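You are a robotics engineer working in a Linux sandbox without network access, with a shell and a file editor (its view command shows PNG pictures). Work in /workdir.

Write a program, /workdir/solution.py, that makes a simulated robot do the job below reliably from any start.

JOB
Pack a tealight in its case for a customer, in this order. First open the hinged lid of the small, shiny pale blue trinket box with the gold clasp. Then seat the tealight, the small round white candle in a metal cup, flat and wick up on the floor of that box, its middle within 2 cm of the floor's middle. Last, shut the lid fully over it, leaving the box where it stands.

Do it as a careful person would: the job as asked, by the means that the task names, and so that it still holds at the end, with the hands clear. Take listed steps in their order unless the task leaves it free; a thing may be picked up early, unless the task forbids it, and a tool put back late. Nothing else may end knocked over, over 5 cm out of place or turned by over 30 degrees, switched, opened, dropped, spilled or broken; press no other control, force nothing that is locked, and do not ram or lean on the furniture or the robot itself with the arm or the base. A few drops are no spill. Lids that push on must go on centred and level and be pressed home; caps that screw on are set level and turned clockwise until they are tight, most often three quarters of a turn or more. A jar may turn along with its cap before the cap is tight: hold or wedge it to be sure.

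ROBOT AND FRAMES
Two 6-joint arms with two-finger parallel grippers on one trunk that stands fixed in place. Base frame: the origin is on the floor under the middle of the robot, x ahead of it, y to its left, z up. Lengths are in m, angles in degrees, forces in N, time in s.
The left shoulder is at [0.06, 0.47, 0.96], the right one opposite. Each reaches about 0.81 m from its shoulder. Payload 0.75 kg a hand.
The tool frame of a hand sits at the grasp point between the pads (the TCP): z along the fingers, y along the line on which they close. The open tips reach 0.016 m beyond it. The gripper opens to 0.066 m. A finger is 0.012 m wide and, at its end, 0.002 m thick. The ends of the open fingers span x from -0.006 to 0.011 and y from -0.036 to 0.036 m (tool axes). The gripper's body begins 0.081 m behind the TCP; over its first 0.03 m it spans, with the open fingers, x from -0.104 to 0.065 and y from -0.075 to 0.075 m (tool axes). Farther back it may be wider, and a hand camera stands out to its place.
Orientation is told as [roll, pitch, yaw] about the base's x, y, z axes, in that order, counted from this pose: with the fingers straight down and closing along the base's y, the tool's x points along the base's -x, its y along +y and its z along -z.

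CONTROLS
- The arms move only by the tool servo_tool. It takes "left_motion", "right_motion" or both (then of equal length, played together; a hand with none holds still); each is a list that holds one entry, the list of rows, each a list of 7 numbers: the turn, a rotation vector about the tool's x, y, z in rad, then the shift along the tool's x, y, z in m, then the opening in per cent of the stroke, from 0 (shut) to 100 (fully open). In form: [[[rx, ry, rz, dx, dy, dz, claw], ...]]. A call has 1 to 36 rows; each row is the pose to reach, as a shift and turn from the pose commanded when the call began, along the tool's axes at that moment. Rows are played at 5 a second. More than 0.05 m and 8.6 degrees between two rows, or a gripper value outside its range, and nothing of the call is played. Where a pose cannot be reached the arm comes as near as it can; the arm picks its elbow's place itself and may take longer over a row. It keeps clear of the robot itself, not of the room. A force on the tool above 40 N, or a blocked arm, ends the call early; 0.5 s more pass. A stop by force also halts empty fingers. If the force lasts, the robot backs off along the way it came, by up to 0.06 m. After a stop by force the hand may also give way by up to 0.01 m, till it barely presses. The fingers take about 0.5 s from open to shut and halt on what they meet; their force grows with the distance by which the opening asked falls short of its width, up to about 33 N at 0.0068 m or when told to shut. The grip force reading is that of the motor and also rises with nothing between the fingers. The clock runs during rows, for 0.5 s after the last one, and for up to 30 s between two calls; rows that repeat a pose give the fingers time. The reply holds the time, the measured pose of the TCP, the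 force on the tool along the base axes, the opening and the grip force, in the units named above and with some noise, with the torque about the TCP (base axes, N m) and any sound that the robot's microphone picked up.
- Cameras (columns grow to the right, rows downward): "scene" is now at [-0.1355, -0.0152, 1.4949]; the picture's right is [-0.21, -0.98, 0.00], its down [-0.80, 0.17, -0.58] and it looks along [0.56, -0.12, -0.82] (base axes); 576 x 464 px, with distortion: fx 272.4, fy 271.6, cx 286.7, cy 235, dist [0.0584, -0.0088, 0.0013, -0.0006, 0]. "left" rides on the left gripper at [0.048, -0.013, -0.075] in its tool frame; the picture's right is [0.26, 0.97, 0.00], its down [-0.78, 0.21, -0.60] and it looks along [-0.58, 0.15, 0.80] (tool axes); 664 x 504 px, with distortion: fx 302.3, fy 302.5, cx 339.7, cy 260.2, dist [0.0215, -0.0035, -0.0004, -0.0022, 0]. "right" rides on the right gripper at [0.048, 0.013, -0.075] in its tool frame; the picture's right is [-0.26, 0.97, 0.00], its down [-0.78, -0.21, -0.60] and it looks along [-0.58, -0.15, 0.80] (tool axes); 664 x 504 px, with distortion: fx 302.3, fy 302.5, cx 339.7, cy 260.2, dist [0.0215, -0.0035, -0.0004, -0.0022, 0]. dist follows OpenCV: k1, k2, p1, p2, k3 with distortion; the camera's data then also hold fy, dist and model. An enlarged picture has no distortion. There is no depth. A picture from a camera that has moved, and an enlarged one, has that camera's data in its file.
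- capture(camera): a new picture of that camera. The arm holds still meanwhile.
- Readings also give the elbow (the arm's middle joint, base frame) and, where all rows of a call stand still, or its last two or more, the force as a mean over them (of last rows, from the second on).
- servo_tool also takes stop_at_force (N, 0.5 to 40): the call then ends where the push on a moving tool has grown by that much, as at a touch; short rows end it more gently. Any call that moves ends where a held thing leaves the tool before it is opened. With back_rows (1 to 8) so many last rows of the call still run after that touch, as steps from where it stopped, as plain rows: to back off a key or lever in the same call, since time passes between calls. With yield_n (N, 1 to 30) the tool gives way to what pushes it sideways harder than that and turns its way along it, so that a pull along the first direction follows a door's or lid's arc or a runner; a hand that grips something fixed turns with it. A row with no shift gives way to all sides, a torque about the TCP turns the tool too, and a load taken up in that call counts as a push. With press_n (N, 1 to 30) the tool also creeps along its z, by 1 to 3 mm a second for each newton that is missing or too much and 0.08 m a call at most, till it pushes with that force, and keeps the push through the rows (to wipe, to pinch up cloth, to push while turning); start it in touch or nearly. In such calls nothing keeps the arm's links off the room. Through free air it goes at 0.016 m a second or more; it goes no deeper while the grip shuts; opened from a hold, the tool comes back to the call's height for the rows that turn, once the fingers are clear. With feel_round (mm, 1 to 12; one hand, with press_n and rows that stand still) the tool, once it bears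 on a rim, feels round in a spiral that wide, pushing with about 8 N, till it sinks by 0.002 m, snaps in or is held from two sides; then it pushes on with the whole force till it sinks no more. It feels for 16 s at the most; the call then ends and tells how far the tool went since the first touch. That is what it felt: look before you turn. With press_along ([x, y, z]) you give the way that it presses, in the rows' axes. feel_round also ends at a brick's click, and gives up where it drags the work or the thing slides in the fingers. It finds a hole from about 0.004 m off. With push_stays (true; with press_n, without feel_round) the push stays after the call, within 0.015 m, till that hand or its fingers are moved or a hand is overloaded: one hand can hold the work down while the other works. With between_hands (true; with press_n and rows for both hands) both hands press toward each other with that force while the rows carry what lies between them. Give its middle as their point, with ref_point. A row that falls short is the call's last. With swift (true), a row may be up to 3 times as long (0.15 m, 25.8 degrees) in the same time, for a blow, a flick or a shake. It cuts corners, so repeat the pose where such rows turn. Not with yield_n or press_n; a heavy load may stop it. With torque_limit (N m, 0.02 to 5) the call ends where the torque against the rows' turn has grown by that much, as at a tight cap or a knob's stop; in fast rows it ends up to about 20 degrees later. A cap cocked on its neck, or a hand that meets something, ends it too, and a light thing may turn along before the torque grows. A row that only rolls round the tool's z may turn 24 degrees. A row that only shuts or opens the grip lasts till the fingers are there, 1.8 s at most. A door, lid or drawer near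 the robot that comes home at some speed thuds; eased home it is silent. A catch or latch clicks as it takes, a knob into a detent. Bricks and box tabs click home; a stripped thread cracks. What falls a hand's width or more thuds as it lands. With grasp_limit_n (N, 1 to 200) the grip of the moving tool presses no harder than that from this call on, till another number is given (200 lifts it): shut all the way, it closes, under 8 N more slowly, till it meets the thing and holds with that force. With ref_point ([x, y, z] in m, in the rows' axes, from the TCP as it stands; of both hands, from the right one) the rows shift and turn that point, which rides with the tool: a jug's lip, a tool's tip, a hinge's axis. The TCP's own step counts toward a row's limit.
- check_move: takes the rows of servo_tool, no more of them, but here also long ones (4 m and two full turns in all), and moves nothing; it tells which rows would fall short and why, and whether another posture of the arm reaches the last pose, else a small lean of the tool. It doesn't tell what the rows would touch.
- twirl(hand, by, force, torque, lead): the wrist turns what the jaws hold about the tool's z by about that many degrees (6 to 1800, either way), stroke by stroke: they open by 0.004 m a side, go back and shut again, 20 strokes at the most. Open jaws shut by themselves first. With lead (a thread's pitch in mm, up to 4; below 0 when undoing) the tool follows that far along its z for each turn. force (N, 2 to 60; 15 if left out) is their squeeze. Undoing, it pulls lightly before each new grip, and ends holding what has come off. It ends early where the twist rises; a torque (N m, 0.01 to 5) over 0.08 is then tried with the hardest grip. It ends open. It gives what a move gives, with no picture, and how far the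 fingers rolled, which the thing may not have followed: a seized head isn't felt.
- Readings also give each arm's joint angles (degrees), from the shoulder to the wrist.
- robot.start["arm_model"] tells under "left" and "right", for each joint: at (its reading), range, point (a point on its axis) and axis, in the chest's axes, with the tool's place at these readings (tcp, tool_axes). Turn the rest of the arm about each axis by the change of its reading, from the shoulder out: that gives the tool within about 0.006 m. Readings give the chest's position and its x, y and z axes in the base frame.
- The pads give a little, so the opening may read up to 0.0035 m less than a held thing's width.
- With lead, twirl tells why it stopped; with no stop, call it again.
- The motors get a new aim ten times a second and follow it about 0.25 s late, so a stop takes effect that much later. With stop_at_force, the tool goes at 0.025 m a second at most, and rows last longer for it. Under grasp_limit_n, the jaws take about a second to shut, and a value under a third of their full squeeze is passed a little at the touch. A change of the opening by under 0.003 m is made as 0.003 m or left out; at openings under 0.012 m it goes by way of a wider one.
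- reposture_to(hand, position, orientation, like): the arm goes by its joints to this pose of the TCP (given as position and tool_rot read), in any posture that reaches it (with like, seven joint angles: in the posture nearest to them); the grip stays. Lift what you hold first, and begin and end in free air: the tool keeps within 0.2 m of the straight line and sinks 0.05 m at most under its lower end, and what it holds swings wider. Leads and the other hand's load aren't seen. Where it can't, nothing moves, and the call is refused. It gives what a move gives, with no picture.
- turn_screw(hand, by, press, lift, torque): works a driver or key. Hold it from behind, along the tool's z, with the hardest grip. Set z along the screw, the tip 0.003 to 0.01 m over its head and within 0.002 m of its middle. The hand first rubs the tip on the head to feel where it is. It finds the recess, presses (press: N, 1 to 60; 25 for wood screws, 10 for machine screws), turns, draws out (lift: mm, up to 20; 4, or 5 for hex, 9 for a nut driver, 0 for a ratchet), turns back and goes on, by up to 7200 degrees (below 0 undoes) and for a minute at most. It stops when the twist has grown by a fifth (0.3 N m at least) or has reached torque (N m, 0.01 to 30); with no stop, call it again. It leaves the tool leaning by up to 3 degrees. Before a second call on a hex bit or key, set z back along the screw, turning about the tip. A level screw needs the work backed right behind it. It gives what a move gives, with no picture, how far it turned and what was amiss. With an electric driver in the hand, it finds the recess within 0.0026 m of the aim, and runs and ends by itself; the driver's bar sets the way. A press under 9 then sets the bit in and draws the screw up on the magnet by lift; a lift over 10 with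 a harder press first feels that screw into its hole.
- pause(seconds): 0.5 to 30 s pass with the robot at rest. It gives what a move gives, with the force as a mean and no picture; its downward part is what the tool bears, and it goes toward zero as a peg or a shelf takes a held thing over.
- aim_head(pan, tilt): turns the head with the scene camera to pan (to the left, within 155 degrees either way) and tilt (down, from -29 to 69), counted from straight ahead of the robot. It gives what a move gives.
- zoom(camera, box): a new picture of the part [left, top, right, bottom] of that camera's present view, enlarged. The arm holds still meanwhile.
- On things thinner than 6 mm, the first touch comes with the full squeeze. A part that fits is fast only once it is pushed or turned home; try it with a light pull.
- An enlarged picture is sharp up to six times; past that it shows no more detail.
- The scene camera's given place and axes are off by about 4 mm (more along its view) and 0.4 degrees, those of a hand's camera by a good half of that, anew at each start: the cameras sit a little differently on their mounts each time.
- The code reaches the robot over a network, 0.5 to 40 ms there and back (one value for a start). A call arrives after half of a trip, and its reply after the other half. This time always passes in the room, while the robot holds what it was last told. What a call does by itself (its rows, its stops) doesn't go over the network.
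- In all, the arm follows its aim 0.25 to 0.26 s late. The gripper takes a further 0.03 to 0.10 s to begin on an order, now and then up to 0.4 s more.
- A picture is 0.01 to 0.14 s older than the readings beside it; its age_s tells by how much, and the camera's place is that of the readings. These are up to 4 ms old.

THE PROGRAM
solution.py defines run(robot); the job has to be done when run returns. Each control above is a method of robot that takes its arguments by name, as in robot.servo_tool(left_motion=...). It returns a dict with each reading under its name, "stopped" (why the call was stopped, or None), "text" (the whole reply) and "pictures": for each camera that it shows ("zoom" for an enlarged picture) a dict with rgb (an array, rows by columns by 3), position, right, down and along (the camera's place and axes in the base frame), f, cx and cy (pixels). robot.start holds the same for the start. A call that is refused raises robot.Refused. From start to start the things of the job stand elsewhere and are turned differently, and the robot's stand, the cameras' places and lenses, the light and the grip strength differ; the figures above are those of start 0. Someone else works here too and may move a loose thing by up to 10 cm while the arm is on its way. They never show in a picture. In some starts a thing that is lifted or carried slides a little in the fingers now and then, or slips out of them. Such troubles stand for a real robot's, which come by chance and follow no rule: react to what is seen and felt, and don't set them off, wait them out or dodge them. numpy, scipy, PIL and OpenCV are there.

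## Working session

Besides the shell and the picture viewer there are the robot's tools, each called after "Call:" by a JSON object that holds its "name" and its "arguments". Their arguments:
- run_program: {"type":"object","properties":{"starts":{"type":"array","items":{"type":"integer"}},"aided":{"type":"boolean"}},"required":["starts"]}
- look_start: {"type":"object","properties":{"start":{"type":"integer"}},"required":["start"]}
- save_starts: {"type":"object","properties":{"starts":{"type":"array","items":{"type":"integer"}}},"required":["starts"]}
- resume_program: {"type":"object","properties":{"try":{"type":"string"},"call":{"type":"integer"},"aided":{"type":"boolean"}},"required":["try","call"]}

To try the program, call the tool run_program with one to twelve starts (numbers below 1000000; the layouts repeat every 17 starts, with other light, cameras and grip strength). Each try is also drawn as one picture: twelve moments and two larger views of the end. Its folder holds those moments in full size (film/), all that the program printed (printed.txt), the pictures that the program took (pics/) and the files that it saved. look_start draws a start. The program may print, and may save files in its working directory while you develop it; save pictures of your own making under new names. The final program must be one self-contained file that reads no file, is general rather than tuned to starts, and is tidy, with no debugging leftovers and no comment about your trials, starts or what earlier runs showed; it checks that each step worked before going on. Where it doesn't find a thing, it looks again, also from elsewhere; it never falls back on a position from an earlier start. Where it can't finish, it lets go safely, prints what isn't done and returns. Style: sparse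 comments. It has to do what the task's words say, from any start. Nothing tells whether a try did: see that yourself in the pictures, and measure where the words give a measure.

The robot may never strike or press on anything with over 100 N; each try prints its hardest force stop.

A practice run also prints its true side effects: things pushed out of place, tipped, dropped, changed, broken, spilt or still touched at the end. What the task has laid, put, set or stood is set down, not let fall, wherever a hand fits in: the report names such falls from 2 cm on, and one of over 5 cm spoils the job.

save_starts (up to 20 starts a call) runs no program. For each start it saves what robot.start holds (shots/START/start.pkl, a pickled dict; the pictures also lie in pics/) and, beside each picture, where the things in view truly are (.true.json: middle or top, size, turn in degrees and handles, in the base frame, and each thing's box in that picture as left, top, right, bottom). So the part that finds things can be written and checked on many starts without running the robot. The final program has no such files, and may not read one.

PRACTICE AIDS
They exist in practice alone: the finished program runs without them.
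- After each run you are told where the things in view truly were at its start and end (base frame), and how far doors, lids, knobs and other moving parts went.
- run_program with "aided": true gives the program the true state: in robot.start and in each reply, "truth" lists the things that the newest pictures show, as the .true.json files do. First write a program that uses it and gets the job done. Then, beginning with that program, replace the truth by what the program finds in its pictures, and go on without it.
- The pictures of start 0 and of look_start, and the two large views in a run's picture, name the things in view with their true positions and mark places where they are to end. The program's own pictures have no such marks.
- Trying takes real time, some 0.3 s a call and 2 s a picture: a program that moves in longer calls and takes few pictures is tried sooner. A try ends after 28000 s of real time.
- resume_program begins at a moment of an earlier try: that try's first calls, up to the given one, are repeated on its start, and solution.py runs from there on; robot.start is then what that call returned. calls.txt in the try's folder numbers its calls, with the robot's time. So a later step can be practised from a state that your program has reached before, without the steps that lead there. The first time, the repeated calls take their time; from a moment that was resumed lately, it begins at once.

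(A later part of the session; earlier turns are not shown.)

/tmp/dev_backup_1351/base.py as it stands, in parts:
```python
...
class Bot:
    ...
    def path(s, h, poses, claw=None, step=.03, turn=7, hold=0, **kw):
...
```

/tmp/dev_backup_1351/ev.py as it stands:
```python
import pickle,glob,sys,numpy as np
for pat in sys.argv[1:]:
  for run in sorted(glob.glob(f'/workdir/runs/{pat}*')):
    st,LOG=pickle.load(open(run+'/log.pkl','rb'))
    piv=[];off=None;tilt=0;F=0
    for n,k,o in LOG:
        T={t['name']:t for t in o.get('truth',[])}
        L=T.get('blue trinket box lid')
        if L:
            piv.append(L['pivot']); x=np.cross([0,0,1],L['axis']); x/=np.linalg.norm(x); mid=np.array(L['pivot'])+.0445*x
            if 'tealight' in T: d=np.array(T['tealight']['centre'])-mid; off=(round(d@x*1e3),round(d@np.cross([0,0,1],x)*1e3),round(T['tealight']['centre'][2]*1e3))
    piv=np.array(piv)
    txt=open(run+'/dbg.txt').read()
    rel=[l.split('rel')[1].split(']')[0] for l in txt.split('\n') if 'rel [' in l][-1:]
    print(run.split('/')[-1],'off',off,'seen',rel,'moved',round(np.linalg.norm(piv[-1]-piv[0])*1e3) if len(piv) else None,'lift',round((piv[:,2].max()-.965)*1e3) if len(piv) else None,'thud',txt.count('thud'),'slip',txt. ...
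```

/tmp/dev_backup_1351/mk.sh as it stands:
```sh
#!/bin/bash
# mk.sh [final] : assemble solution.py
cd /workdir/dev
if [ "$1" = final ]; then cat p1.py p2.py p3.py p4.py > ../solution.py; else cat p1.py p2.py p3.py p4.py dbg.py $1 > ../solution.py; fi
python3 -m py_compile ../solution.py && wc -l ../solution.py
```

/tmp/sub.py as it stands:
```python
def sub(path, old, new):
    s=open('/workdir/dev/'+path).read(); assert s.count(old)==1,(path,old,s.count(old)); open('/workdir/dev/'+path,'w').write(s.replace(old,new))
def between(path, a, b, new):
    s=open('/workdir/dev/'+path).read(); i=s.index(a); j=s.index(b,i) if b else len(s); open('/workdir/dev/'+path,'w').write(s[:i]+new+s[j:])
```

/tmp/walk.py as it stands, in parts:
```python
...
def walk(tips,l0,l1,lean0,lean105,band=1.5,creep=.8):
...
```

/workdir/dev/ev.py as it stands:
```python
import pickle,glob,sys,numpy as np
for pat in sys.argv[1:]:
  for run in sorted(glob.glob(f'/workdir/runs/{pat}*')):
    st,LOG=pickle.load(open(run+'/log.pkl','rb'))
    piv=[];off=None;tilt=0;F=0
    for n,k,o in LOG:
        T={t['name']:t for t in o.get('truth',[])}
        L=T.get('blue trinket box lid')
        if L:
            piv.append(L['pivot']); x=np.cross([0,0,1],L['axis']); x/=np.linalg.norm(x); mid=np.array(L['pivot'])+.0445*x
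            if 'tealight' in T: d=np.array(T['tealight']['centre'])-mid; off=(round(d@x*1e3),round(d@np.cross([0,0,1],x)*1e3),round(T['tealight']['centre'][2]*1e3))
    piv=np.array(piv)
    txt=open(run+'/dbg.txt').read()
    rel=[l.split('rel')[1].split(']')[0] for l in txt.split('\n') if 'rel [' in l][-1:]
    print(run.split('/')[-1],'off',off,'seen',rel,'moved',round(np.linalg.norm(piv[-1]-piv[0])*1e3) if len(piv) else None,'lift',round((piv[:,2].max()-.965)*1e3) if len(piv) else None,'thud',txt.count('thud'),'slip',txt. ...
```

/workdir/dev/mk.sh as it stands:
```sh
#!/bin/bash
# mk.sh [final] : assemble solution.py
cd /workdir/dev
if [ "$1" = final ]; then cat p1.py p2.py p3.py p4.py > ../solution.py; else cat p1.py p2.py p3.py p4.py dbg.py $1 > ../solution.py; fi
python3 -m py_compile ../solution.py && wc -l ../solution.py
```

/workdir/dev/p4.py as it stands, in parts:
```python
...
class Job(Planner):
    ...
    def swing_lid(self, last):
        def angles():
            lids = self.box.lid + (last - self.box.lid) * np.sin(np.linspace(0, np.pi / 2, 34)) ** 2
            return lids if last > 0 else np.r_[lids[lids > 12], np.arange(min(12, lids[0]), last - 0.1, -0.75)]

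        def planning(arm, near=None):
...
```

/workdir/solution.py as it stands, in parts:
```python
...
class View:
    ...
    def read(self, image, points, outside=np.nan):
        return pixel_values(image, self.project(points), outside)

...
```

```bash
cd /workdir/dev; python3 ev.py 022 023 024; for s in 204 206 210 213 214 215; do echo == $s; grep -B6 -A4 'thud' ../runs/031_start$s/dbg.txt | cut -c1-210; done
```

```text
022_start14 off (-3, -1, 933) seen [' [-0.1 -1.   5. '] moved 5 lift 0 thud 1 slip 1 sb 3
022_start36 off (0, -1, 933) seen [' [-0.3 -0.1  5. '] moved 9 lift 0 thud 1 slip 0 sb 0
022_start38 off (0, 1, 933) seen [' [0.2 0.5 5. '] moved 1 lift 0 thud 1 slip 0 sb 0
022_start39 off (-3, -1, 933) seen [' [-1.6 -1.   5. '] moved 11 lift 0 thud 1 slip 0 sb 0
022_start4 off (-1, -1, 933) seen [' [-0.6  0.3  5. '] moved 4 lift 0 thud 0 slip 0 sb 0
022_start74 off (1, 3, 933) seen [' [0.8 2.  5. '] moved 4 lift 0 thud 1 slip 5 sb 7
022_start75 off (2, 0, 933) seen [' [1.4 0.4 5. '] moved 10 lift 0 thud 1 slip 1 sb 1
022_start76 off (-1, 0, 933) seen [' [-2.5 -0.8  5. '] moved 3 lift 0 thud 0 slip 0 sb 1
023_start14 off (-5, 2, 933) seen [' [-1.7  2.1  5. '] moved 2 lift 0 thud 1 slip 0 sb 0
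023_start21 off (-3, 0, 933) seen [' [-3.9  0.6  5. '] moved 3 lift 0 thud 0 slip 0 sb 0
023_start23 off (0, -1, 933) seen [' [-1.  -1.6  5. '] moved 1 lift 0 thud 0 slip 2 sb 2
023_start38 off (-1, -1, 933) seen [' [-1.2  0.3  5. '] moved 1 lift 0 thud 1 slip 1 sb 1
023_start50 off (-6, -1, 933) seen [' [-5.1 -1.2  5. '] moved 4 lift 0 thud 0 slip 0 sb 0
023_start69 off (-6, 1, 933) seen [' [-1.3  0.5  5. '] moved 5 lift 0 thud 0 slip 0 sb 1
023_start74 off (-1, 1, 933) seen [' [-2.   0.4  5. '] moved 2 lift 0 thud 1 slip 3 sb 3
023_start75 off (-6, 0, 933) seen [' [-5.9  0.   5. '] moved 2 lift 0 thud 1 slip 0 sb 0
024_start18 off (-4, -1, 933) seen [' [-1.6 -0.2  5. '] moved 4 lift 0 thud 0 slip 0 sb 0
024_start23 off (-3, 2, 933) seen [' [-3.4  1.6  5. '] moved 0 lift 1 thud 0 slip 0 sb 0
024_start35 off (-1, -3, 933) seen [' [ 1.  -1.3  5. '] moved 3 lift 1 thud 0 slip 0 sb 0
024_start6 off (-2, 1, 933) seen [' [-2.4  1.7  5. '] moved 2 lift 0 thud 1 slip 1 sb 1
024_start69 off (-1, -2, 933) seen [' [-2.1 -0.6  5. '] moved 8 lift 0 thud 1 slip 2 sb 3
024_start74 off (0, 0, 933) seen [' [-1.   0.2  5. '] moved 3 lift 0 thud 1 slip 0 sb 0
== 204
[192.1 c84]   follow 0.012 miss [ 1.2 -0.1 -1.3] z 1076.9 dq [-0.1  0.6 -0.8 -0.2  0.7 -0. ] gap 0.0459 F [15.7, 22.9, 10.0]
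[193.1 c85]   follow 0.012 miss [ 0.1 -0.5 -1.3] z 1072.1 dq [ 0.   0.   0.2 -0.2 -0.   0.1] gap 0.0459 F [15.1, 21.4, 9.0]
[194.0 c86]   follow 0.012 miss [0.1 1.8 4.1] z 1077.5 dq [ 0.  -0.1 -0.4  0.2 -0.2 -0.2] gap 0.0459 F [-2.3, -2.1, -8.6]
[195.3 c87]   follow 0.012 miss [-0.3 -1.  -3.1] z 1070.3 dq [ 0.   0.1  0.3 -0.2  0.2  0.1] gap 0.0459 F [0.0, -1.1, 6.5]
[196.6 c88]   follow 0.012 miss [-0.4  1.1  1. ] z 1074.4 dq [ 0.  -0.1  0.1  0.2 -0.3  0.1] gap 0.0459 F [2.1, 4.1, -4.3]
[199.5 c89] grip right 0.0241 2.5
[209.5 c91] !! servo_tool None ['heard: thud']
[209.5 c91]   follow 0.012 miss [0.7 0.3 1.7] z 980.1 dq [ 0.1 -0.1 -0.2 -0.3 -0.   0.3] gap 0.0241 F [2.5, 2.7, 9.7]
[211.3 c92] open 0.042 0.0419
[218.3 c96] box_near  0.72/207 lid -1.6 (array([329.8, -72.3, 920. ]), -91.7)
[218.3 c96] end
== 206
[196.8 c91] survey right 3
[202.8 c93] sight_box 0  0.67/99 lid 104.9 0.3 r shift [4.2 3.1 0.4] dq [ 0.5  0.5 -0.5 -2.4  0.5 -1.5]
[202.8 c93] PLAN right 3 [-17.6 -29.4 -42.7   0.1  -0.4   0. ] stretch 0.572
[204.5 c94]   follow 0.012 miss [-0.  -1.1 -0.7] z 1075.8 dq [-0.1 -0.1  0.3 -0.1 -0.2 -0. ] gap 0.046 F [0.3, -1.1, 4.9]
[205.4 c95]   follow 0.012 miss [0.2 0.5 0.3] z 1072.0 dq [ 0.1  0.1 -0.2 -0.2  0.   0.2] gap 0.046 F [0.7, -0.4, 7.1]
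[208.1 c96] grip right 0.0237 5.6
[218.1 c98] !! servo_tool None ['heard: thud']
[218.1 c98]   follow 0.012 miss [ 0.5 -0.2  1.1] z 979.8 dq [-0.  -0.1 -0.1 -0.1  0.   0.3] gap 0.0239 F [-2.6, -3.8, 6.2]
[219.4 c99] open 0.042 0.0419
[226.5 c103] box_near  0.85/184 lid -0.2 (array([411.6, -68.2, 920. ]), 54.4)
[226.5 c103] end
== 210
[175.7 c80] survey right 1
[181.7 c82] sight_box 0  0.95/119 lid 104.7 2.6 r shift [ 3.2 -3.   1. ] dq [ 0.1  0.5 -0.4  0.3 -1.2 -1.3]
[181.7 c82] PLAN right 1 [-14.7 -30.1 -44.5   0.6  -0.1 180. ] stretch 0.57
[183.4 c83]   follow 0.012 miss [ 0.4 -2.2 -0.9] z 1071.3 dq [-0.3 -0.2  0.5  0.1 -0.3 -0.7] gap 0.046 F [2.2, 0.2, 7.1]
[184.3 c84]   follow 0.012 miss [ 0.8  0.  -0.6] z 1066.7 dq [ 0.   0.1  0.  -0.2 -0.2 -0.1] gap 0.046 F [2.8, -0.7, 7.2]
[187.2 c85] grip right 0.0238 3.9
[197.3 c87] !! servo_tool None ['heard: thud']
[197.3 c87]   follow 0.012 miss [0.2 0.7 0.7] z 977.9 dq [-0.  -0.1  0.2  0.2 -0.4  0.1] gap 0.0238 F [-12.6, -16.2, -1.1]
[199.4 c88] open 0.042 0.0417
[211.1 c93] box_near  0.88/207 lid -0.4 (array([392.8, -71.1, 920. ]), 68.7)
[211.1 c93] end
== 213
[115.7 c56] sight_box 0  0.77/60 lid 101.3 1.5 l shift [-7.9  9.7 -1.6] dq [-0.9 -0.8  0.8  1.5 -1.3 -0.4]
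[115.7 c56] PLAN left 0 [ 34.3  43.7  53.4   0.1  -0.3 180. ] stretch 0.571
[117.4 c57]   follow 0.012 miss [-1.5 -1.2  1.3] z 1078.1 dq [-0.1 -0.1 -0.1 -0.1  0.  -0. ] gap 0.0457 F [16.5, -24.4, 6.3]
[118.3 c58]   follow 0.012 miss [-0.4  0.2 -0.8] z 1071.1 dq [-0.  -0.2  0.5  0.1 -0.3 -0. ] gap 0.0457 F [12.5, -19.5, 2.9]
[121.3 c59] grip left 0.024 3.2
[131.3 c61]   follow 0.012 miss [ 1.  -0.9  4.9] z 982.6 dq [ 0.  -0.3 -0.3  0.   0.  -0.1] gap 0.024 F [-3.8, 5.2, 2.1]
[133.5 c62] !! servo_tool None ['heard: thud']
[133.5 c62] open 0.042 0.0418
[140.6 c66] box_near  0.85/183 lid 1.7 (array([411.2,  -6.6, 920. ]), 144.5)
[140.6 c66] end
== 214
[120.4 c59] survey left 1
[127.0 c61] sight_box 0  0.66/34 lid 103.7 1.7 l shift [-1.9  0.1 -1.5] dq [-0.5 -0.2  0.2 -0.3 -1.7 -1.2]
[127.0 c61] PLAN left 1 [ 42.3  52.3  61.   -0.    0.2 180. ] stretch 0.571
[128.7 c62]   follow 0.012 miss [-1.2 -1.4  2.2] z 1076.5 dq [-0.2  0.1 -0.6  0.5  0.3 -0.5] gap 0.0457 F [17.9, -22.0, 4.7]
[129.7 c63]   follow 0.012 miss [-0.3 -0.5 -1. ] z 1068.5 dq [-0.1  0.1 -0.   0.  -0.   0.2] gap 0.0457 F [18.8, -22.9, 4.6]
[132.6 c64] grip left 0.0238 2.6
[142.7 c66] !! servo_tool None ['heard: thud']
[142.7 c66]   follow 0.012 miss [1.  2.  0.1] z 977.0 dq [ 0.2 -0.3  0.4 -0.  -0.3  0.2] gap 0.024 F [-2.3, 3.7, 4.9]
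[144.9 c67] open 0.042 0.042
[152.1 c71] box_near  0.80/200 lid 1.1 (array([394.8, -50.1, 920. ]), 98.5)
[152.1 c71] end
== 215
[114.7 c54] survey left 0
[120.8 c56] sight_box 0  0.80/61 lid 104.9 1.1 l shift [-2.   4.2 -1.2] dq [ 0.8 -0.3  0.  -2.8 -1.8 -1.1]
[120.8 c56] PLAN left 0 [ 32.1  41.   50.8   0.2   0.7 180. ] stretch 0.57
[122.5 c57]   follow 0.012 miss [ 1.7 -1.1 -2.2] z 1073.2 dq [ 0.   0.5 -0.4  0.1 -0.   0.2] gap 0.0459 F [17.2, -21.2, 6.3]
[123.4 c58]   follow 0.012 miss [0.5 0.6 0.2] z 1070.8 dq [ 0.  -0.1  0.2  0.2 -0.2 -0. ] gap 0.0459 F [19.0, -22.6, 5.2]
[126.4 c59] grip left 0.0238 2.8
[136.4 c61] !! servo_tool None ['heard: thud']
[136.4 c61]   follow 0.012 miss [1.2 1.  2.9] z 980.9 dq [ 0.1 -0.3 -0.1  0.3 -0.  -0.3] gap 0.0241 F [-0.4, 2.1, 5.6]
[137.8 c62] open 0.042 0.0422
[144.9 c66] box_near  0.80/201 lid 0.5 (array([386.7,   9.3, 920. ]), 83.7)
[144.9 c66] end
```

```bash
cd /workdir/dev; cat > /tmp/tail.py <<'E'
import pickle,sys,numpy as np
np.set_printoptions(suppress=True,precision=1,linewidth=200)
for s,c in ((204,91),(206,98),(210,87),(214,66),(215,61),(207,None),(208,None),(209,None),(212,None)):
    st,LOG=pickle.load(open(f'/workdir/runs/031_start{s}/log.pkl','rb'))
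    idx=[i for i,(n,k,o) in enumerate(LOG) if k.get('grasp_limit_n')==3][-1]
    print(s)
    for i in range(idx,idx+4):
        n,k,o=LOG[i]
        L=[t for t in o.get('truth',[]) if t['name']=='blue trinket box lid']
        rows=np.array([v for kk,v in k.items() if 'motion' in kk][0][0])
        d=np.linalg.norm(np.diff(np.vstack([np.zeros(3),rows[:,3:6]]),axis=0),axis=1)*1e3
        print('  ',i+1,len(rows),'thud' in o['text'],{kk:v for kk,v in L[0].items() if 'turn' in kk or 'now' in kk or 'angle' in kk} if L else None, d[-16:] if i>idx and i<idx+3 else '')
E
python3 /tmp/tail.py
```

```text
204
   89 4 False {'now': 104.8} 
   90 36 False {'now': 3.9} [ 8.   7.7  7.3  6.8  6.3  1.8  1.3  1.1 19.6  1.1  1.1  1.7  1.   1.6  1.   1.6]
   91 9 True {'now': -0.0} [1.  1.6 0.9 1.7 1.3 1.4 1.3 1.3 0. ]
   92 3 False {'now': -0.0} 
206
   96 4 False {'now': 104.7} 
   97 36 False {'now': 3.4} [8.2 7.9 7.4 6.9 6.4 2.2 1.3 1.3 1.3 1.3 1.3 1.3 1.3 1.5 1.3 1.3]
   98 9 True {'now': -0.0} [1.3 1.3 1.3 1.3 1.3 1.3 1.6 1.1 0. ]
   99 3 False {'now': -0.0} 
210
   85 4 False {'now': 104.8} 
   86 36 False {'now': 3.2} [8.  7.7 7.2 6.7 6.2 2.  1.3 1.3 1.3 1.3 1.3 1.3 1.3 1.3 1.3 1.3]
   87 9 True {'now': -0.0} [1.3 1.3 1.3 1.3 1.3 1.3 1.4 1.3 0. ]
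   88 3 False {'now': -0.0} 
214
   64 4 False {'now': 104.7} 
   65 36 False {'now': 3.1} [ 7.8  7.9  6.6 33.9  6.1  1.8  1.2  1.3  1.2  1.3  1.2  4.8  1.7  1.   1.6  1.1]
   66 9 True {'now': -0.0} [1.5 1.1 1.1 1.7 1.2 1.2 1.3 1.3 0. ]
   67 3 False {'now': -0.0} 
215
   59 4 False {'now': 104.9} 
   60 36 False {'now': 5.6} [ 7.9  7.8  6.8 26.5  6.1  2.   0.9  1.7  0.9  1.7  0.8  3.6  0.8  1.8  1.3  1.3]
   61 9 True {'now': -0.0} [1.3 1.3 1.3 1.3 1.3 1.3 1.3 1.3 0. ]
   62 3 False {'now': -0.0} 
207
   66 4 False {'now': 102.4} 
   67 36 False {'now': 5.1} [ 7.7  7.3  6.4 29.   6.   1.3  1.3  1.3  1.3  1.1  1.3  1.3  0.9  1.7  0.9  1.6]
   68 9 False {'now': -0.0} [1.  1.6 1.1 1.1 1.6 1.2 1.2 1.3 0. ]
   69 3 False {'now': -0.0} 
208
   60 4 False {'now': 104.9} 
   61 36 False {'now': 2.8} [ 7.4  7.1  6.6  6.2  5.7  1.8  1.2  1.2  1.2  1.1  1.1  1.1  1.   1.   1.  25.8]
   62 9 False {'now': -0.0} [0.9 1.5 0.8 1.5 0.7 1.6 0.6 1.7 0. ]
   63 3 False {'now': -0.0} 
209
   66 4 False {'now': 101.6} 
   67 36 False {'now': 4.1} [7.9 7.5 7.1 6.7 6.1 1.5 1.3 1.3 1.3 1.3 1.3 1.3 1.3 1.3 1.3 1.3]
   68 9 False {'now': -0.0} [1.3 1.3 1.5 1.3 1.3 1.3 1.3 1.3 0. ]
   69 3 False {'now': -0.0} 
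212
   58 4 False {'now': 104.8} 
   59 36 False {'now': 6.5} [7.8 7.5 7.1 6.6 6.1 1.1 1.2 1.7 1.4 0.9 1.8 0.9 1.1 1.7 1.1 1.5]
   60 9 False {'now': -0.0} [1.1 1.5 1.1 1.5 1.1 1.5 1.1 1.5 0. ]
   61 3 False {'now': -0.0} 
```

```bash
cd /workdir/dev; cp p4.py /tmp/p4_before_slow.py; python3 - <<'E'
import sys; sys.path.insert(0,'/tmp')
from sub import sub
sub('p4.py','''            return lids if last > 0 else np.r_[lids[lids > 12], np.arange(min(12, lids[0]), last - 0.1, -0.75)]
''','''            gently = np.r_[np.arange(12, 5, -1), np.arange(5, last - 0.1, -0.25)]
            return lids if last > 0 else np.r_[lids[0], lids[1:][lids[1:] > 12], gently[gently < lids[0]]]
''')
E
bash mk.sh
```

```text
1248 ../solution.py
```

Call:
{"name": "run_program", "arguments": {"starts": [204,206,210,214,215], "aided": true}}

```text
start 204: the program ran to its end; ended at 194 s after 86 calls; force stops 0; side effects: none; picture: runs/032_start204/film.png
truly, at the start (base frame, m): blue trinket box lid middle [0.329, -0.074, 0.971], turned to -0.0 degrees (shut 0.0, open 105.0); tealight middle [0.415, 0.06, 0.928], turned 27.0 degrees; trinket blue top [0.329, -0.074, 0.925], turned -2.0 degrees; blue trinket box middle [0.329, -0.074, 0.942], turned -2.0 degrees; purple gift box lid middle [0.622, 0.12, 1.036], turned to 0.1 degrees (shut 0.0, open 115.0); gift box middle [0.628, 0.12, 0.977], turned -90.0 degrees
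truly, at the end (base frame, m): blue trinket box lid middle [0.328, -0.075, 0.971], turned to -0.0 degrees (shut 0.0, open 105.0); tealight middle [0.327, -0.071, 0.933], turned 5.0 degrees; trinket blue top [0.328, -0.074, 0.925], turned -1.0 degrees; sponge middle [0.62, -0.35, 0.936]; artificial tulip middle [0.636, 0.716, 0.935], turned -90.0 degrees; orange-handled panda mug middle [0.64, 0.295, 0.96], turned -90.0 degrees
truly, parts that move: blue trinket box lid turns from 0 (shut) to 105 (open) degrees: -0 at the start, -0 to 105 on the way, -0 at the end; purple gift box lid turns from 0 (shut) to 115 (open) degrees: 0.1 at the start, 0.1 to 0.1 on the way, 0.1 at the end; spray bottle trigger turns from 0 (shut) to 20 (open) degrees: -0 at the start, -0 to -0 on the way, -0 at the end
The tealight is packed and the lid is shut.

start 206: the program ran to its end; ended at 208 s after 99 calls; force stops 0; side effects: none; picture: runs/032_start206/film.png
truly, at the start (base frame, m): blue trinket box lid middle [0.409, -0.07, 0.971], turned to -0.0 degrees (shut 0.0, open 105.0); tealight middle [0.408, 0.28, 0.928], turned -149.0 degrees; blue trinket box middle [0.409, -0.07, 0.942], turned 144.0 degrees; purple gift box lid middle [0.658, 0.17, 1.036], turned to 0.1 degrees (shut 0.0, open 115.0); gift box middle [0.664, 0.17, 0.977], turned -90.0 degrees
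truly, at the end (base frame, m): blue trinket box lid middle [0.402, -0.071, 0.971], turned to -0.0 degrees (shut 0.0, open 105.0); tealight middle [0.402, -0.07, 0.933], turned -6.0 degrees; orange-handled panda mug middle [0.676, 0.345, 0.96], turned -90.0 degrees
truly, parts that move: blue trinket box lid turns from 0 (shut) to 105 (open) degrees: -0 at the start, -0 to 105 on the way, -0 at the end; purple gift box lid turns from 0 (shut) to 115 (open) degrees: 0.1 at the start, 0.1 to 0.1 on the way, 0.1 at the end
The tealight is packed and the lid is shut.

start 210: the program ran to its end; ended at 216 s after 91 calls; force stops 0; side effects: none; picture: runs/032_start210/film.png
truly, at the start (base frame, m): blue trinket box lid middle [0.388, -0.066, 0.971], turned to -0.0 degrees (shut 0.0, open 105.0); tealight middle [0.402, 0.273, 0.928], turned 149.0 degrees; blue trinket box middle [0.388, -0.066, 0.942], turned 158.0 degrees; purple gift box lid middle [0.642, 0.22, 1.036], turned to 0.1 degrees (shut 0.0, open 115.0); gift box middle [0.648, 0.22, 0.977], turned -90.0 degrees
truly, at the end (base frame, m): blue trinket box lid middle [0.385, -0.074, 0.971], turned to -0.0 degrees (shut 0.0, open 105.0); tealight middle [0.384, -0.077, 0.933], turned -42.0 degrees; orange-handled panda mug middle [0.66, 0.395, 0.96], turned -90.0 degrees; purple gift box lid middle [0.642, 0.22, 1.036], turned to 0.1 degrees (shut 0.0, open 115.0)
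truly, parts that move: blue trinket box lid turns from 0 (shut) to 105 (open) degrees: -0 at the start, -0 to 105 on the way, -0 at the end; purple gift box lid turns from 0 (shut) to 115 (open) degrees: 0.1 at the start, 0.1 to 0.1 on the way, 0.1 at the end; spray bottle trigger turns from 0 (shut) to 20 (open) degrees: -0 at the start, -0 to -0 on the way, -0 at the end
The tealight is packed and the lid is shut.

start 214: the program ran to its end; ended at 183 s after 80 calls; force stops 0; side effects: none; picture: runs/032_start214/film.png
truly, at the start (base frame, m): blue trinket box lid middle [0.394, -0.048, 0.971], turned to -0.0 degrees (shut 0.0, open 105.0); tealight middle [0.398, 0.162, 0.928], turned -74.0 degrees; blue trinket box middle [0.394, -0.048, 0.942], turned -171.0 degrees; purple gift box lid middle [0.583, 0.12, 1.036], turned to 0.1 degrees (shut 0.0, open 115.0); gift box middle [0.589, 0.12, 0.977], turned -90.0 degrees; orange-handled panda mug middle [0.601, 0.295, 0.96], turned -90.0 degrees
truly, at the end (base frame, m): blue trinket box lid middle [0.396, -0.052, 0.971], turned to -0.0 degrees (shut 0.0, open 105.0); orange-handled panda mug middle [0.601, 0.295, 0.96], turned -90.0 degrees; sponge middle [0.62, -0.35, 0.936]; artificial tulip middle [0.636, 0.716, 0.935], turned -90.0 degrees
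truly, parts that move: blue trinket box lid turns from 0 (shut) to 105 (open) degrees: -0 at the start, -0 to 105 on the way, -0 at the end; purple gift box lid turns from 0 (shut) to 115 (open) degrees: 0.1 at the start, 0.1 to 0.1 on the way, 0.1 at the end; spray bottle trigger turns from 0 (shut) to 20 (open) degrees: -0 at the start, -0 to -0 on the way, -0 at the end
Setback: the tealight is not where it was.
The tealight is packed and the lid is shut.

start 215: the program ran to its end; ended at 151 s after 68 calls; force stops 0; side effects: none; picture: runs/032_start215/film.png
truly, at the start (base frame, m): blue trinket box lid middle [0.384, 0.009, 0.971], turned to -0.0 degrees (shut 0.0, open 105.0); tealight middle [0.332, 0.195, 0.928], turned -13.0 degrees; blue trinket box middle [0.384, 0.009, 0.942], turned 173.0 degrees; purple gift box lid middle [0.599, 0.202, 1.036], turned to 0.1 degrees (shut 0.0, open 115.0); gift box middle [0.605, 0.202, 0.977], turned -90.0 degrees; sponge middle [0.57, -0.3, 0.936]; water jug middle [0.65, -0.56, 1.005], turned 110.0 degrees; spray bottle trigger middle [0.693, -0.33, 1.145], turned to -0.0 degrees (shut 0.0, open 20.0); orange-handled panda mug middle [0.617, 0.377, 0.96], turned -90.0 degrees
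truly, at the end (base frame, m): blue trinket box lid middle [0.383, 0.011, 0.971], turned to -0.0 degrees (shut 0.0, open 105.0); sponge middle [0.57, -0.3, 0.936]; orange-handled panda mug middle [0.617, 0.377, 0.96], turned -90.0 degrees; water jug middle [0.65, -0.56, 1.005], turned 110.0 degrees; artificial tulip middle [0.586, 0.766, 0.935], turned -90.0 degrees; spray bottle trigger middle [0.693, -0.33, 1.145], turned to -0.0 degrees (shut 0.0, open 20.0); purple gift box lid middle [0.599, 0.202, 1.036], turned to 0.1 degrees (shut 0.0, open 115.0)
truly, parts that move: blue trinket box lid turns from 0 (shut) to 105 (open) degrees: -0 at the start, -0 to 102.3 on the way, -0 at the end; purple gift box lid turns from 0 (shut) to 115 (open) degrees: 0.1 at the start, 0.1 to 0.1 on the way, 0.1 at the end; spray bottle trigger turns from 0 (shut) to 20 (open) degrees: -0 at the start, -0 to -0 on the way, -0 at the end
The tealight is packed and the lid is shut.
```

```bash
cd /workdir/dev; python3 ev.py 032; grep -A1 thud ../runs/032*/dbg.txt | cut -c1-170
```

```text
032_start204 off (-3, -1, 933) seen [' [-3.8 -0.8  5. '] moved 2 lift 0 thud 0 slip 0 sb 0
032_start206 off (1, 1, 933) seen [' [1.  1.3 5. '] moved 6 lift 0 thud 1 slip 0 sb 0
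032_start210 off (-4, 0, 933) seen [' [-3.9  1.1  5. '] moved 9 lift 0 thud 0 slip 0 sb 0
032_start214 off (-7, 1, 933) seen [' [-4.7  2.3  5. '] moved 4 lift 0 thud 1 slip 0 sb 1
032_start215 off (-2, 1, 933) seen [' [-3.   0.7  5. '] moved 1 lift 0 thud 0 slip 0 sb 0
../runs/032_start206/dbg.txt:[199.8 c94] !! servo_tool None ['heard: thud']
../runs/032_start206/dbg.txt-[199.8 c94]   follow 0.012 miss [-1.4  2.1  1.6] z 980.3 dq [ 0.1 -0.2  0.1  0.3 -0.3 -0. ] gap 0.0239 F [-9.0, -10.8, -0.4]
--
../runs/032_start214/dbg.txt:[173.8 c75] !! servo_tool None ['heard: thud']
../runs/032_start214/dbg.txt-[173.8 c75]   follow 0.012 miss [-0.5 -0.6  1.6] z 978.7 dq [-0.1 -0.3  0.4 -0.4 -0.7  0.3] gap 0.024 F [-5.7, 6.2, 4.0]
```

```bash
cd /workdir/dev; cat > /tmp/cand.py <<'E'
import pickle,sys,numpy as np
for r in sys.argv[1:]:
    st,LOG=pickle.load(open(f'/workdir/runs/{r}/log.pkl','rb')); last=None
    print(r)
    for i,(n,k,o) in enumerate(LOG[:45]):
        T=[t for t in o.get('truth',[]) if t['name']=='tealight']
        if T:
            c=np.round(T[0]['centre'],3)
            if last is None or np.abs(c-last).max()>.005: print('  ',i+1,n,c); last=c
E
python3 /tmp/cand.py 031_start206 032_start214; grep -B5 -A3 SETBACK ../runs/032_start214/dbg.txt | cut -c1-200; ls ../runs/032_start214/*.jpg | head -20
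```

```text
031_start206
   1 reposture_to [0.408 0.28  0.928]
   29 servo_tool [0.462 0.23  0.928]
   45 servo_tool [0.465 0.232 0.978]
032_start214
   1 reposture_to [0.398 0.162 0.928]
   31 servo_tool [0.367 0.226 0.928]
[ 48.3 c24] box_near  0.67/207 lid 100.7 (array([394.1, -53.6, 920. ]), 98.8)
[ 48.3 c26] candle_in True  0.98/60 wick 0.71 [399.2 155.2 920. ]
[ 53.3 c27] open 0.066 0.0658
[ 63.1 c30] sight_box 1  0.97/133 lid 103.8 1.7 l shift [-1.3 -1.1 -0.6] dq [-0.3 -0.   0.  -0.1 -1.3 -1.4]
[ 63.1 c30] survey left 11
[ 72.8 c33] SETBACK the tealight is not where it was
[ 72.8 c33] sight_candle 1  0.00/60 wick 0.02 None [399.2 155.2 920. ] rel [205.5 -36.8   0. ] l shift [-1.3 -1.1 -0.6] dq [-0.3 -0.   0.  -0.1 -1.3 -1.4]
[ 72.8 c33] survey left 0
[ 74.0 c34] open 0.066 0.0658
../runs/032_start214/o006_scene.jpg
../runs/032_start214/o007_scene.jpg
../runs/032_start214/o009_cand.jpg
../runs/032_start214/o013_box.jpg
../runs/032_start214/o015_box.jpg
../runs/032_start214/o024_scene.jpg
../runs/032_start214/o026_cand.jpg
../runs/032_start214/o030_box.jpg
../runs/032_start214/o033_candle.jpg
../runs/032_start214/o037_scene.jpg
../runs/032_start214/o039_cand.jpg
../runs/032_start214/o042_box.jpg
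../runs/032_start214/o045_candle.jpg
../runs/032_start214/o047_candle.jpg
../runs/032_start214/o051_load.jpg
../runs/032_start214/o053_box.jpg
../runs/032_start214/o053_load.jpg
../runs/032_start214/o062_box.jpg
../runs/032_start214/o062_candle.jpg
../runs/032_start214/o065_scene.jpg
```

```bash
cd /workdir/dev; bash mk.sh final; awk 'length>120{print FILENAME": "FNR": "length}' ../solution.py; python3 -m pyflakes ../solution.py 2>&1 | head; grep -nE 'truth|open\(|pickle|imwrite|TODO|start [0-9]' ../solution.py; python3 - <<'E'
import ast,re
src=open('/workdir/solution.py').read(); t=ast.parse(src)
names=[n.name for n in ast.walk(t) if isinstance(n,(ast.FunctionDef,ast.ClassDef))]+[x.id for n in t.body if isinstance(n,ast.Assign) for g in n.targets for x in ast.walk(g) if isinstance(x,ast.Name)]
print([n for n in names if len(re.findall(r'\b'+n+r'\b',src))<2])
E
cp ../solution.py /workdir/dev/final_v1.py
```

```text
1180 ../solution.py
python3.13: No module named pyflakes
['run']
```

Call:
{"name": "run_program", "arguments": {"starts": [102,103,104,105,106,107,108,109,110,111]}}

```text
start 102: the program ran to its end; ended at 213 s after 90 calls; force stops 0; side effects: none; picture: runs/033_start102/film.png
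truly, at the start (base frame, m): blue trinket box lid middle [0.329, -0.074, 0.971], turned to -0.0 degrees (shut 0.0, open 105.0); tealight middle [0.415, 0.06, 0.928], turned 27.0 degrees; trinket blue top [0.329, -0.074, 0.925], turned -2.0 degrees; blue trinket box middle [0.329, -0.074, 0.942], turned -2.0 degrees; purple gift box lid middle [0.622, 0.12, 1.036], turned to 0.1 degrees (shut 0.0, open 115.0); gift box middle [0.628, 0.12, 0.977], turned -90.0 degrees
truly, at the end (base frame, m): blue trinket box lid middle [0.328, -0.077, 0.971], turned to -0.0 degrees (shut 0.0, open 105.0); tealight middle [0.329, -0.075, 0.933], turned 103.0 degrees; trinket blue top [0.328, -0.076, 0.925], turned -3.0 degrees; sponge middle [0.62, -0.35, 0.936]; artificial tulip middle [0.636, 0.716, 0.935], turned -90.0 degrees; orange-handled panda mug middle [0.64, 0.295, 0.96], turned -90.0 degrees
truly, parts that move: blue trinket box lid turns from 0 (shut) to 105 (open) degrees: -0 at the start, -0 to 105 on the way, -0 at the end; purple gift box lid turns from 0 (shut) to 115 (open) degrees: 0.1 at the start, 0.1 to 0.1 on the way, 0.1 at the end; spray bottle trigger turns from 0 (shut) to 20 (open) degrees: -0 at the start, -0 to -0 on the way, -0 at the end
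The tealight is packed and the lid is shut.

start 103: the program ran to its end; ended at 229 s after 104 calls; force stops 0; side effects: none; picture: runs/033_start103/film.png
truly, at the start (base frame, m): blue trinket box lid middle [0.457, -0.035, 0.971], turned to -0.0 degrees (shut 0.0, open 105.0); tealight middle [0.584, 0.269, 0.928], turned -102.0 degrees; blue trinket box middle [0.457, -0.035, 0.942], turned -107.0 degrees
truly, at the end (base frame, m): blue trinket box lid middle [0.456, -0.036, 0.971], turned to -0.0 degrees (shut 0.0, open 105.0)
truly, parts that move: blue trinket box lid turns from 0 (shut) to 105 (open) degrees: -0 at the start, -0 to 105 on the way, -0 at the end; purple gift box lid turns from 0 (shut) to 115 (open) degrees: 0.1 at the start, 0.1 to 0.1 on the way, 0.1 at the end; spray bottle trigger turns from 0 (shut) to 20 (open) degrees: -0 at the start, -0 to -0 on the way, -0 at the end
Setback: the tealight is not where it was.
The tealight is packed and the lid is shut.

start 104: the program ran to its end; ended at 192 s after 87 calls; force stops 0; side effects: none; picture: runs/033_start104/film.png
truly, at the start (base frame, m): blue trinket box lid middle [0.409, -0.07, 0.971], turned to -0.0 degrees (shut 0.0, open 105.0); tealight middle [0.408, 0.28, 0.928], turned -149.0 degrees; blue trinket box middle [0.409, -0.07, 0.942], turned 144.0 degrees; purple gift box lid middle [0.658, 0.17, 1.036], turned to 0.1 degrees (shut 0.0, open 115.0)
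truly, at the end (base frame, m): blue trinket box lid middle [0.405, -0.071, 0.971], turned to -0.0 degrees (shut 0.0, open 105.0); tealight middle [0.403, -0.069, 0.933], turned -6.0 degrees; orange-handled panda mug middle [0.676, 0.345, 0.96], turned -90.0 degrees
truly, parts that move: blue trinket box lid turns from 0 (shut) to 105 (open) degrees: -0 at the start, -0 to 105 on the way, -0 at the end; purple gift box lid turns from 0 (shut) to 115 (open) degrees: 0.1 at the start, 0.1 to 0.1 on the way, 0.1 at the end
The tealight is packed and the lid is shut.

start 105: the program ran to its end; ended at 147 s after 68 calls; force stops 0; side effects: none; picture: runs/033_start105/film.png
truly, at the start (base frame, m): blue trinket box lid middle [0.448, -0.008, 0.971], turned to -0.0 degrees (shut 0.0, open 105.0); tealight middle [0.295, 0.07, 0.928], turned -174.0 degrees; blue trinket box middle [0.448, -0.008, 0.942], turned -144.0 degrees; purple gift box lid middle [0.597, 0.17, 1.036], turned to 0.1 degrees (shut 0.0, open 115.0); gift box middle [0.603, 0.17, 0.977], turned -90.0 degrees
truly, at the end (base frame, m): blue trinket box lid middle [0.448, -0.005, 0.971], turned to -0.0 degrees (shut 0.0, open 105.0); orange-handled panda mug middle [0.615, 0.345, 0.96], turned -90.0 degrees; sponge middle [0.62, -0.3, 0.936]; purple gift box lid middle [0.597, 0.17, 1.036], turned to 0.1 degrees (shut 0.0, open 115.0); artificial tulip middle [0.636, 0.766, 0.935], turned -90.0 degrees
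truly, parts that move: blue trinket box lid turns from 0 (shut) to 105 (open) degrees: -0 at the start, -0 to 105 on the way, -0 at the end; purple gift box lid turns from 0 (shut) to 115 (open) degrees: 0.1 at the start, 0.1 to 0.1 on the way, 0.1 at the end; spray bottle trigger turns from 0 (shut) to 20 (open) degrees: -0 at the start, -0 to -0 on the way, -0 at the end
The tealight is packed and the lid is shut.

start 106: the program ran to its end; ended at 150 s after 70 calls; force stops 0; side effects: none; picture: runs/033_start106/film.png
truly, at the start (base frame, m): blue trinket box lid middle [0.429, 0.05, 0.971], turned to -0.0 degrees (shut 0.0, open 105.0); tealight middle [0.347, 0.192, 0.928], turned -44.0 degrees; blue trinket box middle [0.429, 0.05, 0.942], turned 172.0 degrees; purple gift box lid middle [0.561, 0.17, 1.036], turned to 0.1 degrees (shut 0.0, open 115.0); gift box middle [0.567, 0.17, 0.977], turned -90.0 degrees; sponge middle [0.57, -0.3, 0.936]; water jug middle [0.65, -0.56, 1.005], turned 110.0 degrees; spray bottle trigger middle [0.693, -0.33, 1.145], turned to -0.0 degrees (shut 0.0, open 20.0); orange-handled panda mug middle [0.579, 0.345, 0.96], turned -90.0 degrees
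truly, at the end (base frame, m): blue trinket box lid middle [0.429, 0.049, 0.971], turned to -0.0 degrees (shut 0.0, open 105.0); orange-handled panda mug middle [0.579, 0.345, 0.96], turned -90.0 degrees; sponge middle [0.57, -0.3, 0.936]; water jug middle [0.65, -0.56, 1.005], turned 110.0 degrees; artificial tulip middle [0.586, 0.766, 0.935], turned -90.0 degrees; spray bottle trigger middle [0.693, -0.33, 1.145], turned to -0.0 degrees (shut 0.0, open 20.0); purple gift box lid middle [0.561, 0.17, 1.036], turned to 0.1 degrees (shut 0.0, open 115.0); gift box middle [0.567, 0.17, 0.977], turned -90.0 degrees
truly, parts that move: blue trinket box lid turns from 0 (shut) to 105 (open) degrees: -0 at the start, -0 to 105 on the way, -0 at the end; purple gift box lid turns from 0 (shut) to 115 (open) degrees: 0.1 at the start, 0.1 to 0.1 on the way, 0.1 at the end; spray bottle trigger turns from 0 (shut) to 20 (open) degrees: -0 at the start, -0 to -0 on the way, -0 at the end
The tealight is packed and the lid is shut.

start 107: the program ran to its end; ended at 136 s after 64 calls; force stops 0; side effects: none; picture: runs/033_start107/film.png
truly, at the start (base frame, m): blue trinket box lid middle [0.424, 0.008, 0.971], turned to -0.0 degrees (shut 0.0, open 105.0); tealight middle [0.413, 0.219, 0.928], turned 55.0 degrees; purple gift box lid middle [0.582, 0.12, 1.036], turned to 0.1 degrees (shut 0.0, open 115.0); blue trinket box middle [0.424, 0.008, 0.942], turned 142.0 degrees; gift box middle [0.588, 0.12, 0.977], turned -90.0 degrees; orange-handled panda mug middle [0.6, 0.295, 0.96], turned -90.0 degrees; sponge middle [0.62, -0.35, 0.936]
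truly, at the end (base frame, m): blue trinket box lid middle [0.42, 0.003, 0.971], turned to -0.0 degrees (shut 0.0, open 105.0); tealight middle [0.42, 0.001, 0.933], turned 62.0 degrees; trinket blue top [0.42, 0.002, 0.925], turned 142.0 degrees; orange-handled panda mug middle [0.6, 0.295, 0.96], turned -90.0 degrees; sponge middle [0.62, -0.35, 0.936]; artificial tulip middle [0.636, 0.716, 0.935], turned -90.0 degrees
truly, parts that move: blue trinket box lid turns from 0 (shut) to 105 (open) degrees: -0 at the start, -0 to 105 on the way, -0 at the end; purple gift box lid turns from 0 (shut) to 115 (open) degrees: 0.1 at the start, 0.1 to 0.1 on the way, 0.1 at the end
The tealight is packed and the lid is shut.

start 108: the program ran to its end; ended at 227 s after 95 calls; force stops 0; side effects: none; picture: runs/033_start108/film.png
truly, at the start (base frame, m): blue trinket box lid middle [0.388, -0.066, 0.971], turned to -0.0 degrees (shut 0.0, open 105.0); tealight middle [0.402, 0.273, 0.928], turned 149.0 degrees; blue trinket box middle [0.388, -0.066, 0.942], turned 158.0 degrees; purple gift box lid middle [0.642, 0.22, 1.036], turned to 0.1 degrees (shut 0.0, open 115.0); gift box middle [0.648, 0.22, 0.977], turned -90.0 degrees
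truly, at the end (base frame, m): blue trinket box lid middle [0.384, -0.071, 0.971], turned to -0.0 degrees (shut 0.0, open 105.0); tealight middle [0.384, -0.073, 0.933], turned -47.0 degrees; orange-handled panda mug middle [0.66, 0.395, 0.96], turned -90.0 degrees; purple gift box lid middle [0.642, 0.22, 1.036], turned to 0.1 degrees (shut 0.0, open 115.0)
truly, parts that move: blue trinket box lid turns from 0 (shut) to 105 (open) degrees: -0 at the start, -0 to 105 on the way, -0 at the end; purple gift box lid turns from 0 (shut) to 115 (open) degrees: 0.1 at the start, 0.1 to 0.1 on the way, 0.1 at the end; spray bottle trigger turns from 0 (shut) to 20 (open) degrees: -0 at the start, -0 to -0 on the way, -0 at the end
Setback: the tealight is not where it was.
The tealight is packed and the lid is shut.

start 109: the program ran to its end; ended at 202 s after 94 calls; force stops 0; side effects: none; picture: runs/033_start109/film.png
truly, at the start (base frame, m): blue trinket box lid middle [0.454, -0.083, 0.971], turned to -0.0 degrees (shut 0.0, open 105.0); tealight middle [0.365, 0.212, 0.928], turned -147.0 degrees; blue trinket box middle [0.454, -0.083, 0.942], turned 176.0 degrees; purple gift box lid middle [0.605, 0.17, 1.036], turned to 0.1 degrees (shut 0.0, open 115.0); gift box middle [0.611, 0.17, 0.977], turned -90.0 degrees
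truly, at the end (base frame, m): blue trinket box lid middle [0.455, -0.087, 0.971], turned to -0.0 degrees (shut 0.0, open 105.0); tealight middle [0.461, -0.09, 0.933], turned 28.0 degrees; trinket blue top [0.455, -0.088, 0.925], turned 176.0 degrees; orange-handled panda mug middle [0.623, 0.345, 0.96], turned -90.0 degrees; sponge middle [0.62, -0.3, 0.936]; artificial tulip middle [0.636, 0.766, 0.935], turned -90.0 degrees; purple gift box lid middle [0.605, 0.17, 1.036], turned to 0.1 degrees (shut 0.0, open 115.0)
truly, parts that move: blue trinket box lid turns from 0 (shut) to 105 (open) degrees: -0 at the start, -0 to 105 on the way, -0 at the end; purple gift box lid turns from 0 (shut) to 115 (open) degrees: 0.1 at the start, 0.1 to 0.1 on the way, 0.1 at the end; spray bottle trigger turns from 0 (shut) to 20 (open) degrees: -0 at the start, -0 to -0 on the way, -0 at the end
The tealight is packed and the lid is shut.

start 110: the program ran to its end; ended at 139 s after 66 calls; force stops 0; side effects: none; picture: runs/033_start110/film.png
truly, at the start (base frame, m): blue trinket box lid middle [0.355, 0.08, 0.971], turned to -0.0 degrees (shut 0.0, open 105.0); tealight middle [0.376, 0.221, 0.928], turned 21.0 degrees; trinket blue top [0.355, 0.08, 0.925], turned 137.0 degrees; blue trinket box middle [0.355, 0.08, 0.942], turned 137.0 degrees; purple gift box lid middle [0.649, 0.272, 1.036], turned to 0.1 degrees (shut 0.0, open 115.0); gift box middle [0.655, 0.272, 0.977], turned -90.0 degrees; water jug middle [0.7, -0.51, 1.005], turned 110.0 degrees; sponge middle [0.62, -0.25, 0.936]
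truly, at the end (base frame, m): blue trinket box lid middle [0.354, 0.08, 0.971], turned to -0.0 degrees (shut 0.0, open 105.0); purple gift box lid middle [0.649, 0.272, 1.036], turned to 0.1 degrees (shut 0.0, open 115.0); orange-handled panda mug middle [0.667, 0.447, 0.96], turned -90.0 degrees; water jug middle [0.7, -0.51, 1.005], turned 110.0 degrees
truly, parts that move: blue trinket box lid turns from 0 (shut) to 105 (open) degrees: -0 at the start, -0 to 105 on the way, -0 at the end; purple gift box lid turns from 0 (shut) to 115 (open) degrees: 0.1 at the start, 0.1 to 0.1 on the way, 0.1 at the end
The tealight is packed and the lid is shut.

start 111: the program ran to its end; ended at 144 s after 66 calls; force stops 0; side effects: none; picture: runs/033_start111/film.png
truly, at the start (base frame, m): blue trinket box lid middle [0.423, -0.012, 0.971], turned to -0.0 degrees (shut 0.0, open 105.0); tealight middle [0.488, 0.242, 0.928], turned -158.0 degrees; blue trinket box middle [0.423, -0.012, 0.942], turned -127.0 degrees; purple gift box lid middle [0.632, 0.17, 1.036], turned to 0.1 degrees (shut 0.0, open 115.0); gift box middle [0.638, 0.17, 0.977], turned -90.0 degrees
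truly, at the end (base frame, m): blue trinket box lid middle [0.419, -0.009, 0.971], turned to -0.0 degrees (shut 0.0, open 105.0); orange-handled panda mug middle [0.65, 0.345, 0.96], turned -90.0 degrees
truly, parts that move: blue trinket box lid turns from 0 (shut) to 105 (open) degrees: -0 at the start, -0 to 105 on the way, -0 at the end; purple gift box lid turns from 0 (shut) to 115 (open) degrees: 0.1 at the start, 0.1 to 0.1 on the way, 0.1 at the end; spray bottle trigger turns from 0 (shut) to 20 (open) degrees: -0 at the start, -0 to -0 on the way, -0 at the end
The tealight is packed and the lid is shut.
```

```bash
cd /workdir/runs/033_start103; ls; ls pics | tail -30; ls film; tail -25 calls.txt | cut -c1-160
```

```text
calls.txt
film
film.png
pics
printed.txt
solution.py
045_zoom.json
045_zoom.png
048_left.json
048_left.png
051_left.json
051_left.png
058_left.json
058_left.png
061_left.json
061_left.png
077_right.json
077_right.png
081_right.json
081_right.png
085_right.json
085_right.png
090_right.json
090_right.png
092_right.json
092_right.png
099_right.json
099_right.png
104_zoom.json
104_zoom.png
108_left.json
108_left.png
110_left.json
110_left.png
128_zoom.json
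128_zoom.png
00_0s.png
01_16s.png
02_35s.png
03_56s.png
04_70s.png
05_98s.png
06_112s.png
07_138s.png
08_153s.png
09_175s.png
10_214s.png
11_229s.png
80 166.6 s capture
81 174.5 s servo_tool
82 176.4 s servo_tool
83 177.2 s reposture_to
84 177.2 s zoom
85 188.1 s servo_tool
86 189.4 s servo_tool
87 189.5 s capture
88 195.9 s servo_tool
89 195.9 s capture
90 197.7 s servo_tool
91 199.0 s servo_tool
92 199.9 s servo_tool
93 200.8 s servo_tool
94 201.9 s servo_tool
95 202.9 s servo_tool
96 203.8 s servo_tool
97 206.7 s servo_tool
98 214.4 s servo_tool
99 219.8 s servo_tool
100 221.1 s servo_tool
101 222.2 s servo_tool
102 227.8 s servo_tool
103 228.6 s reposture_to
104 228.6 s zoom
```

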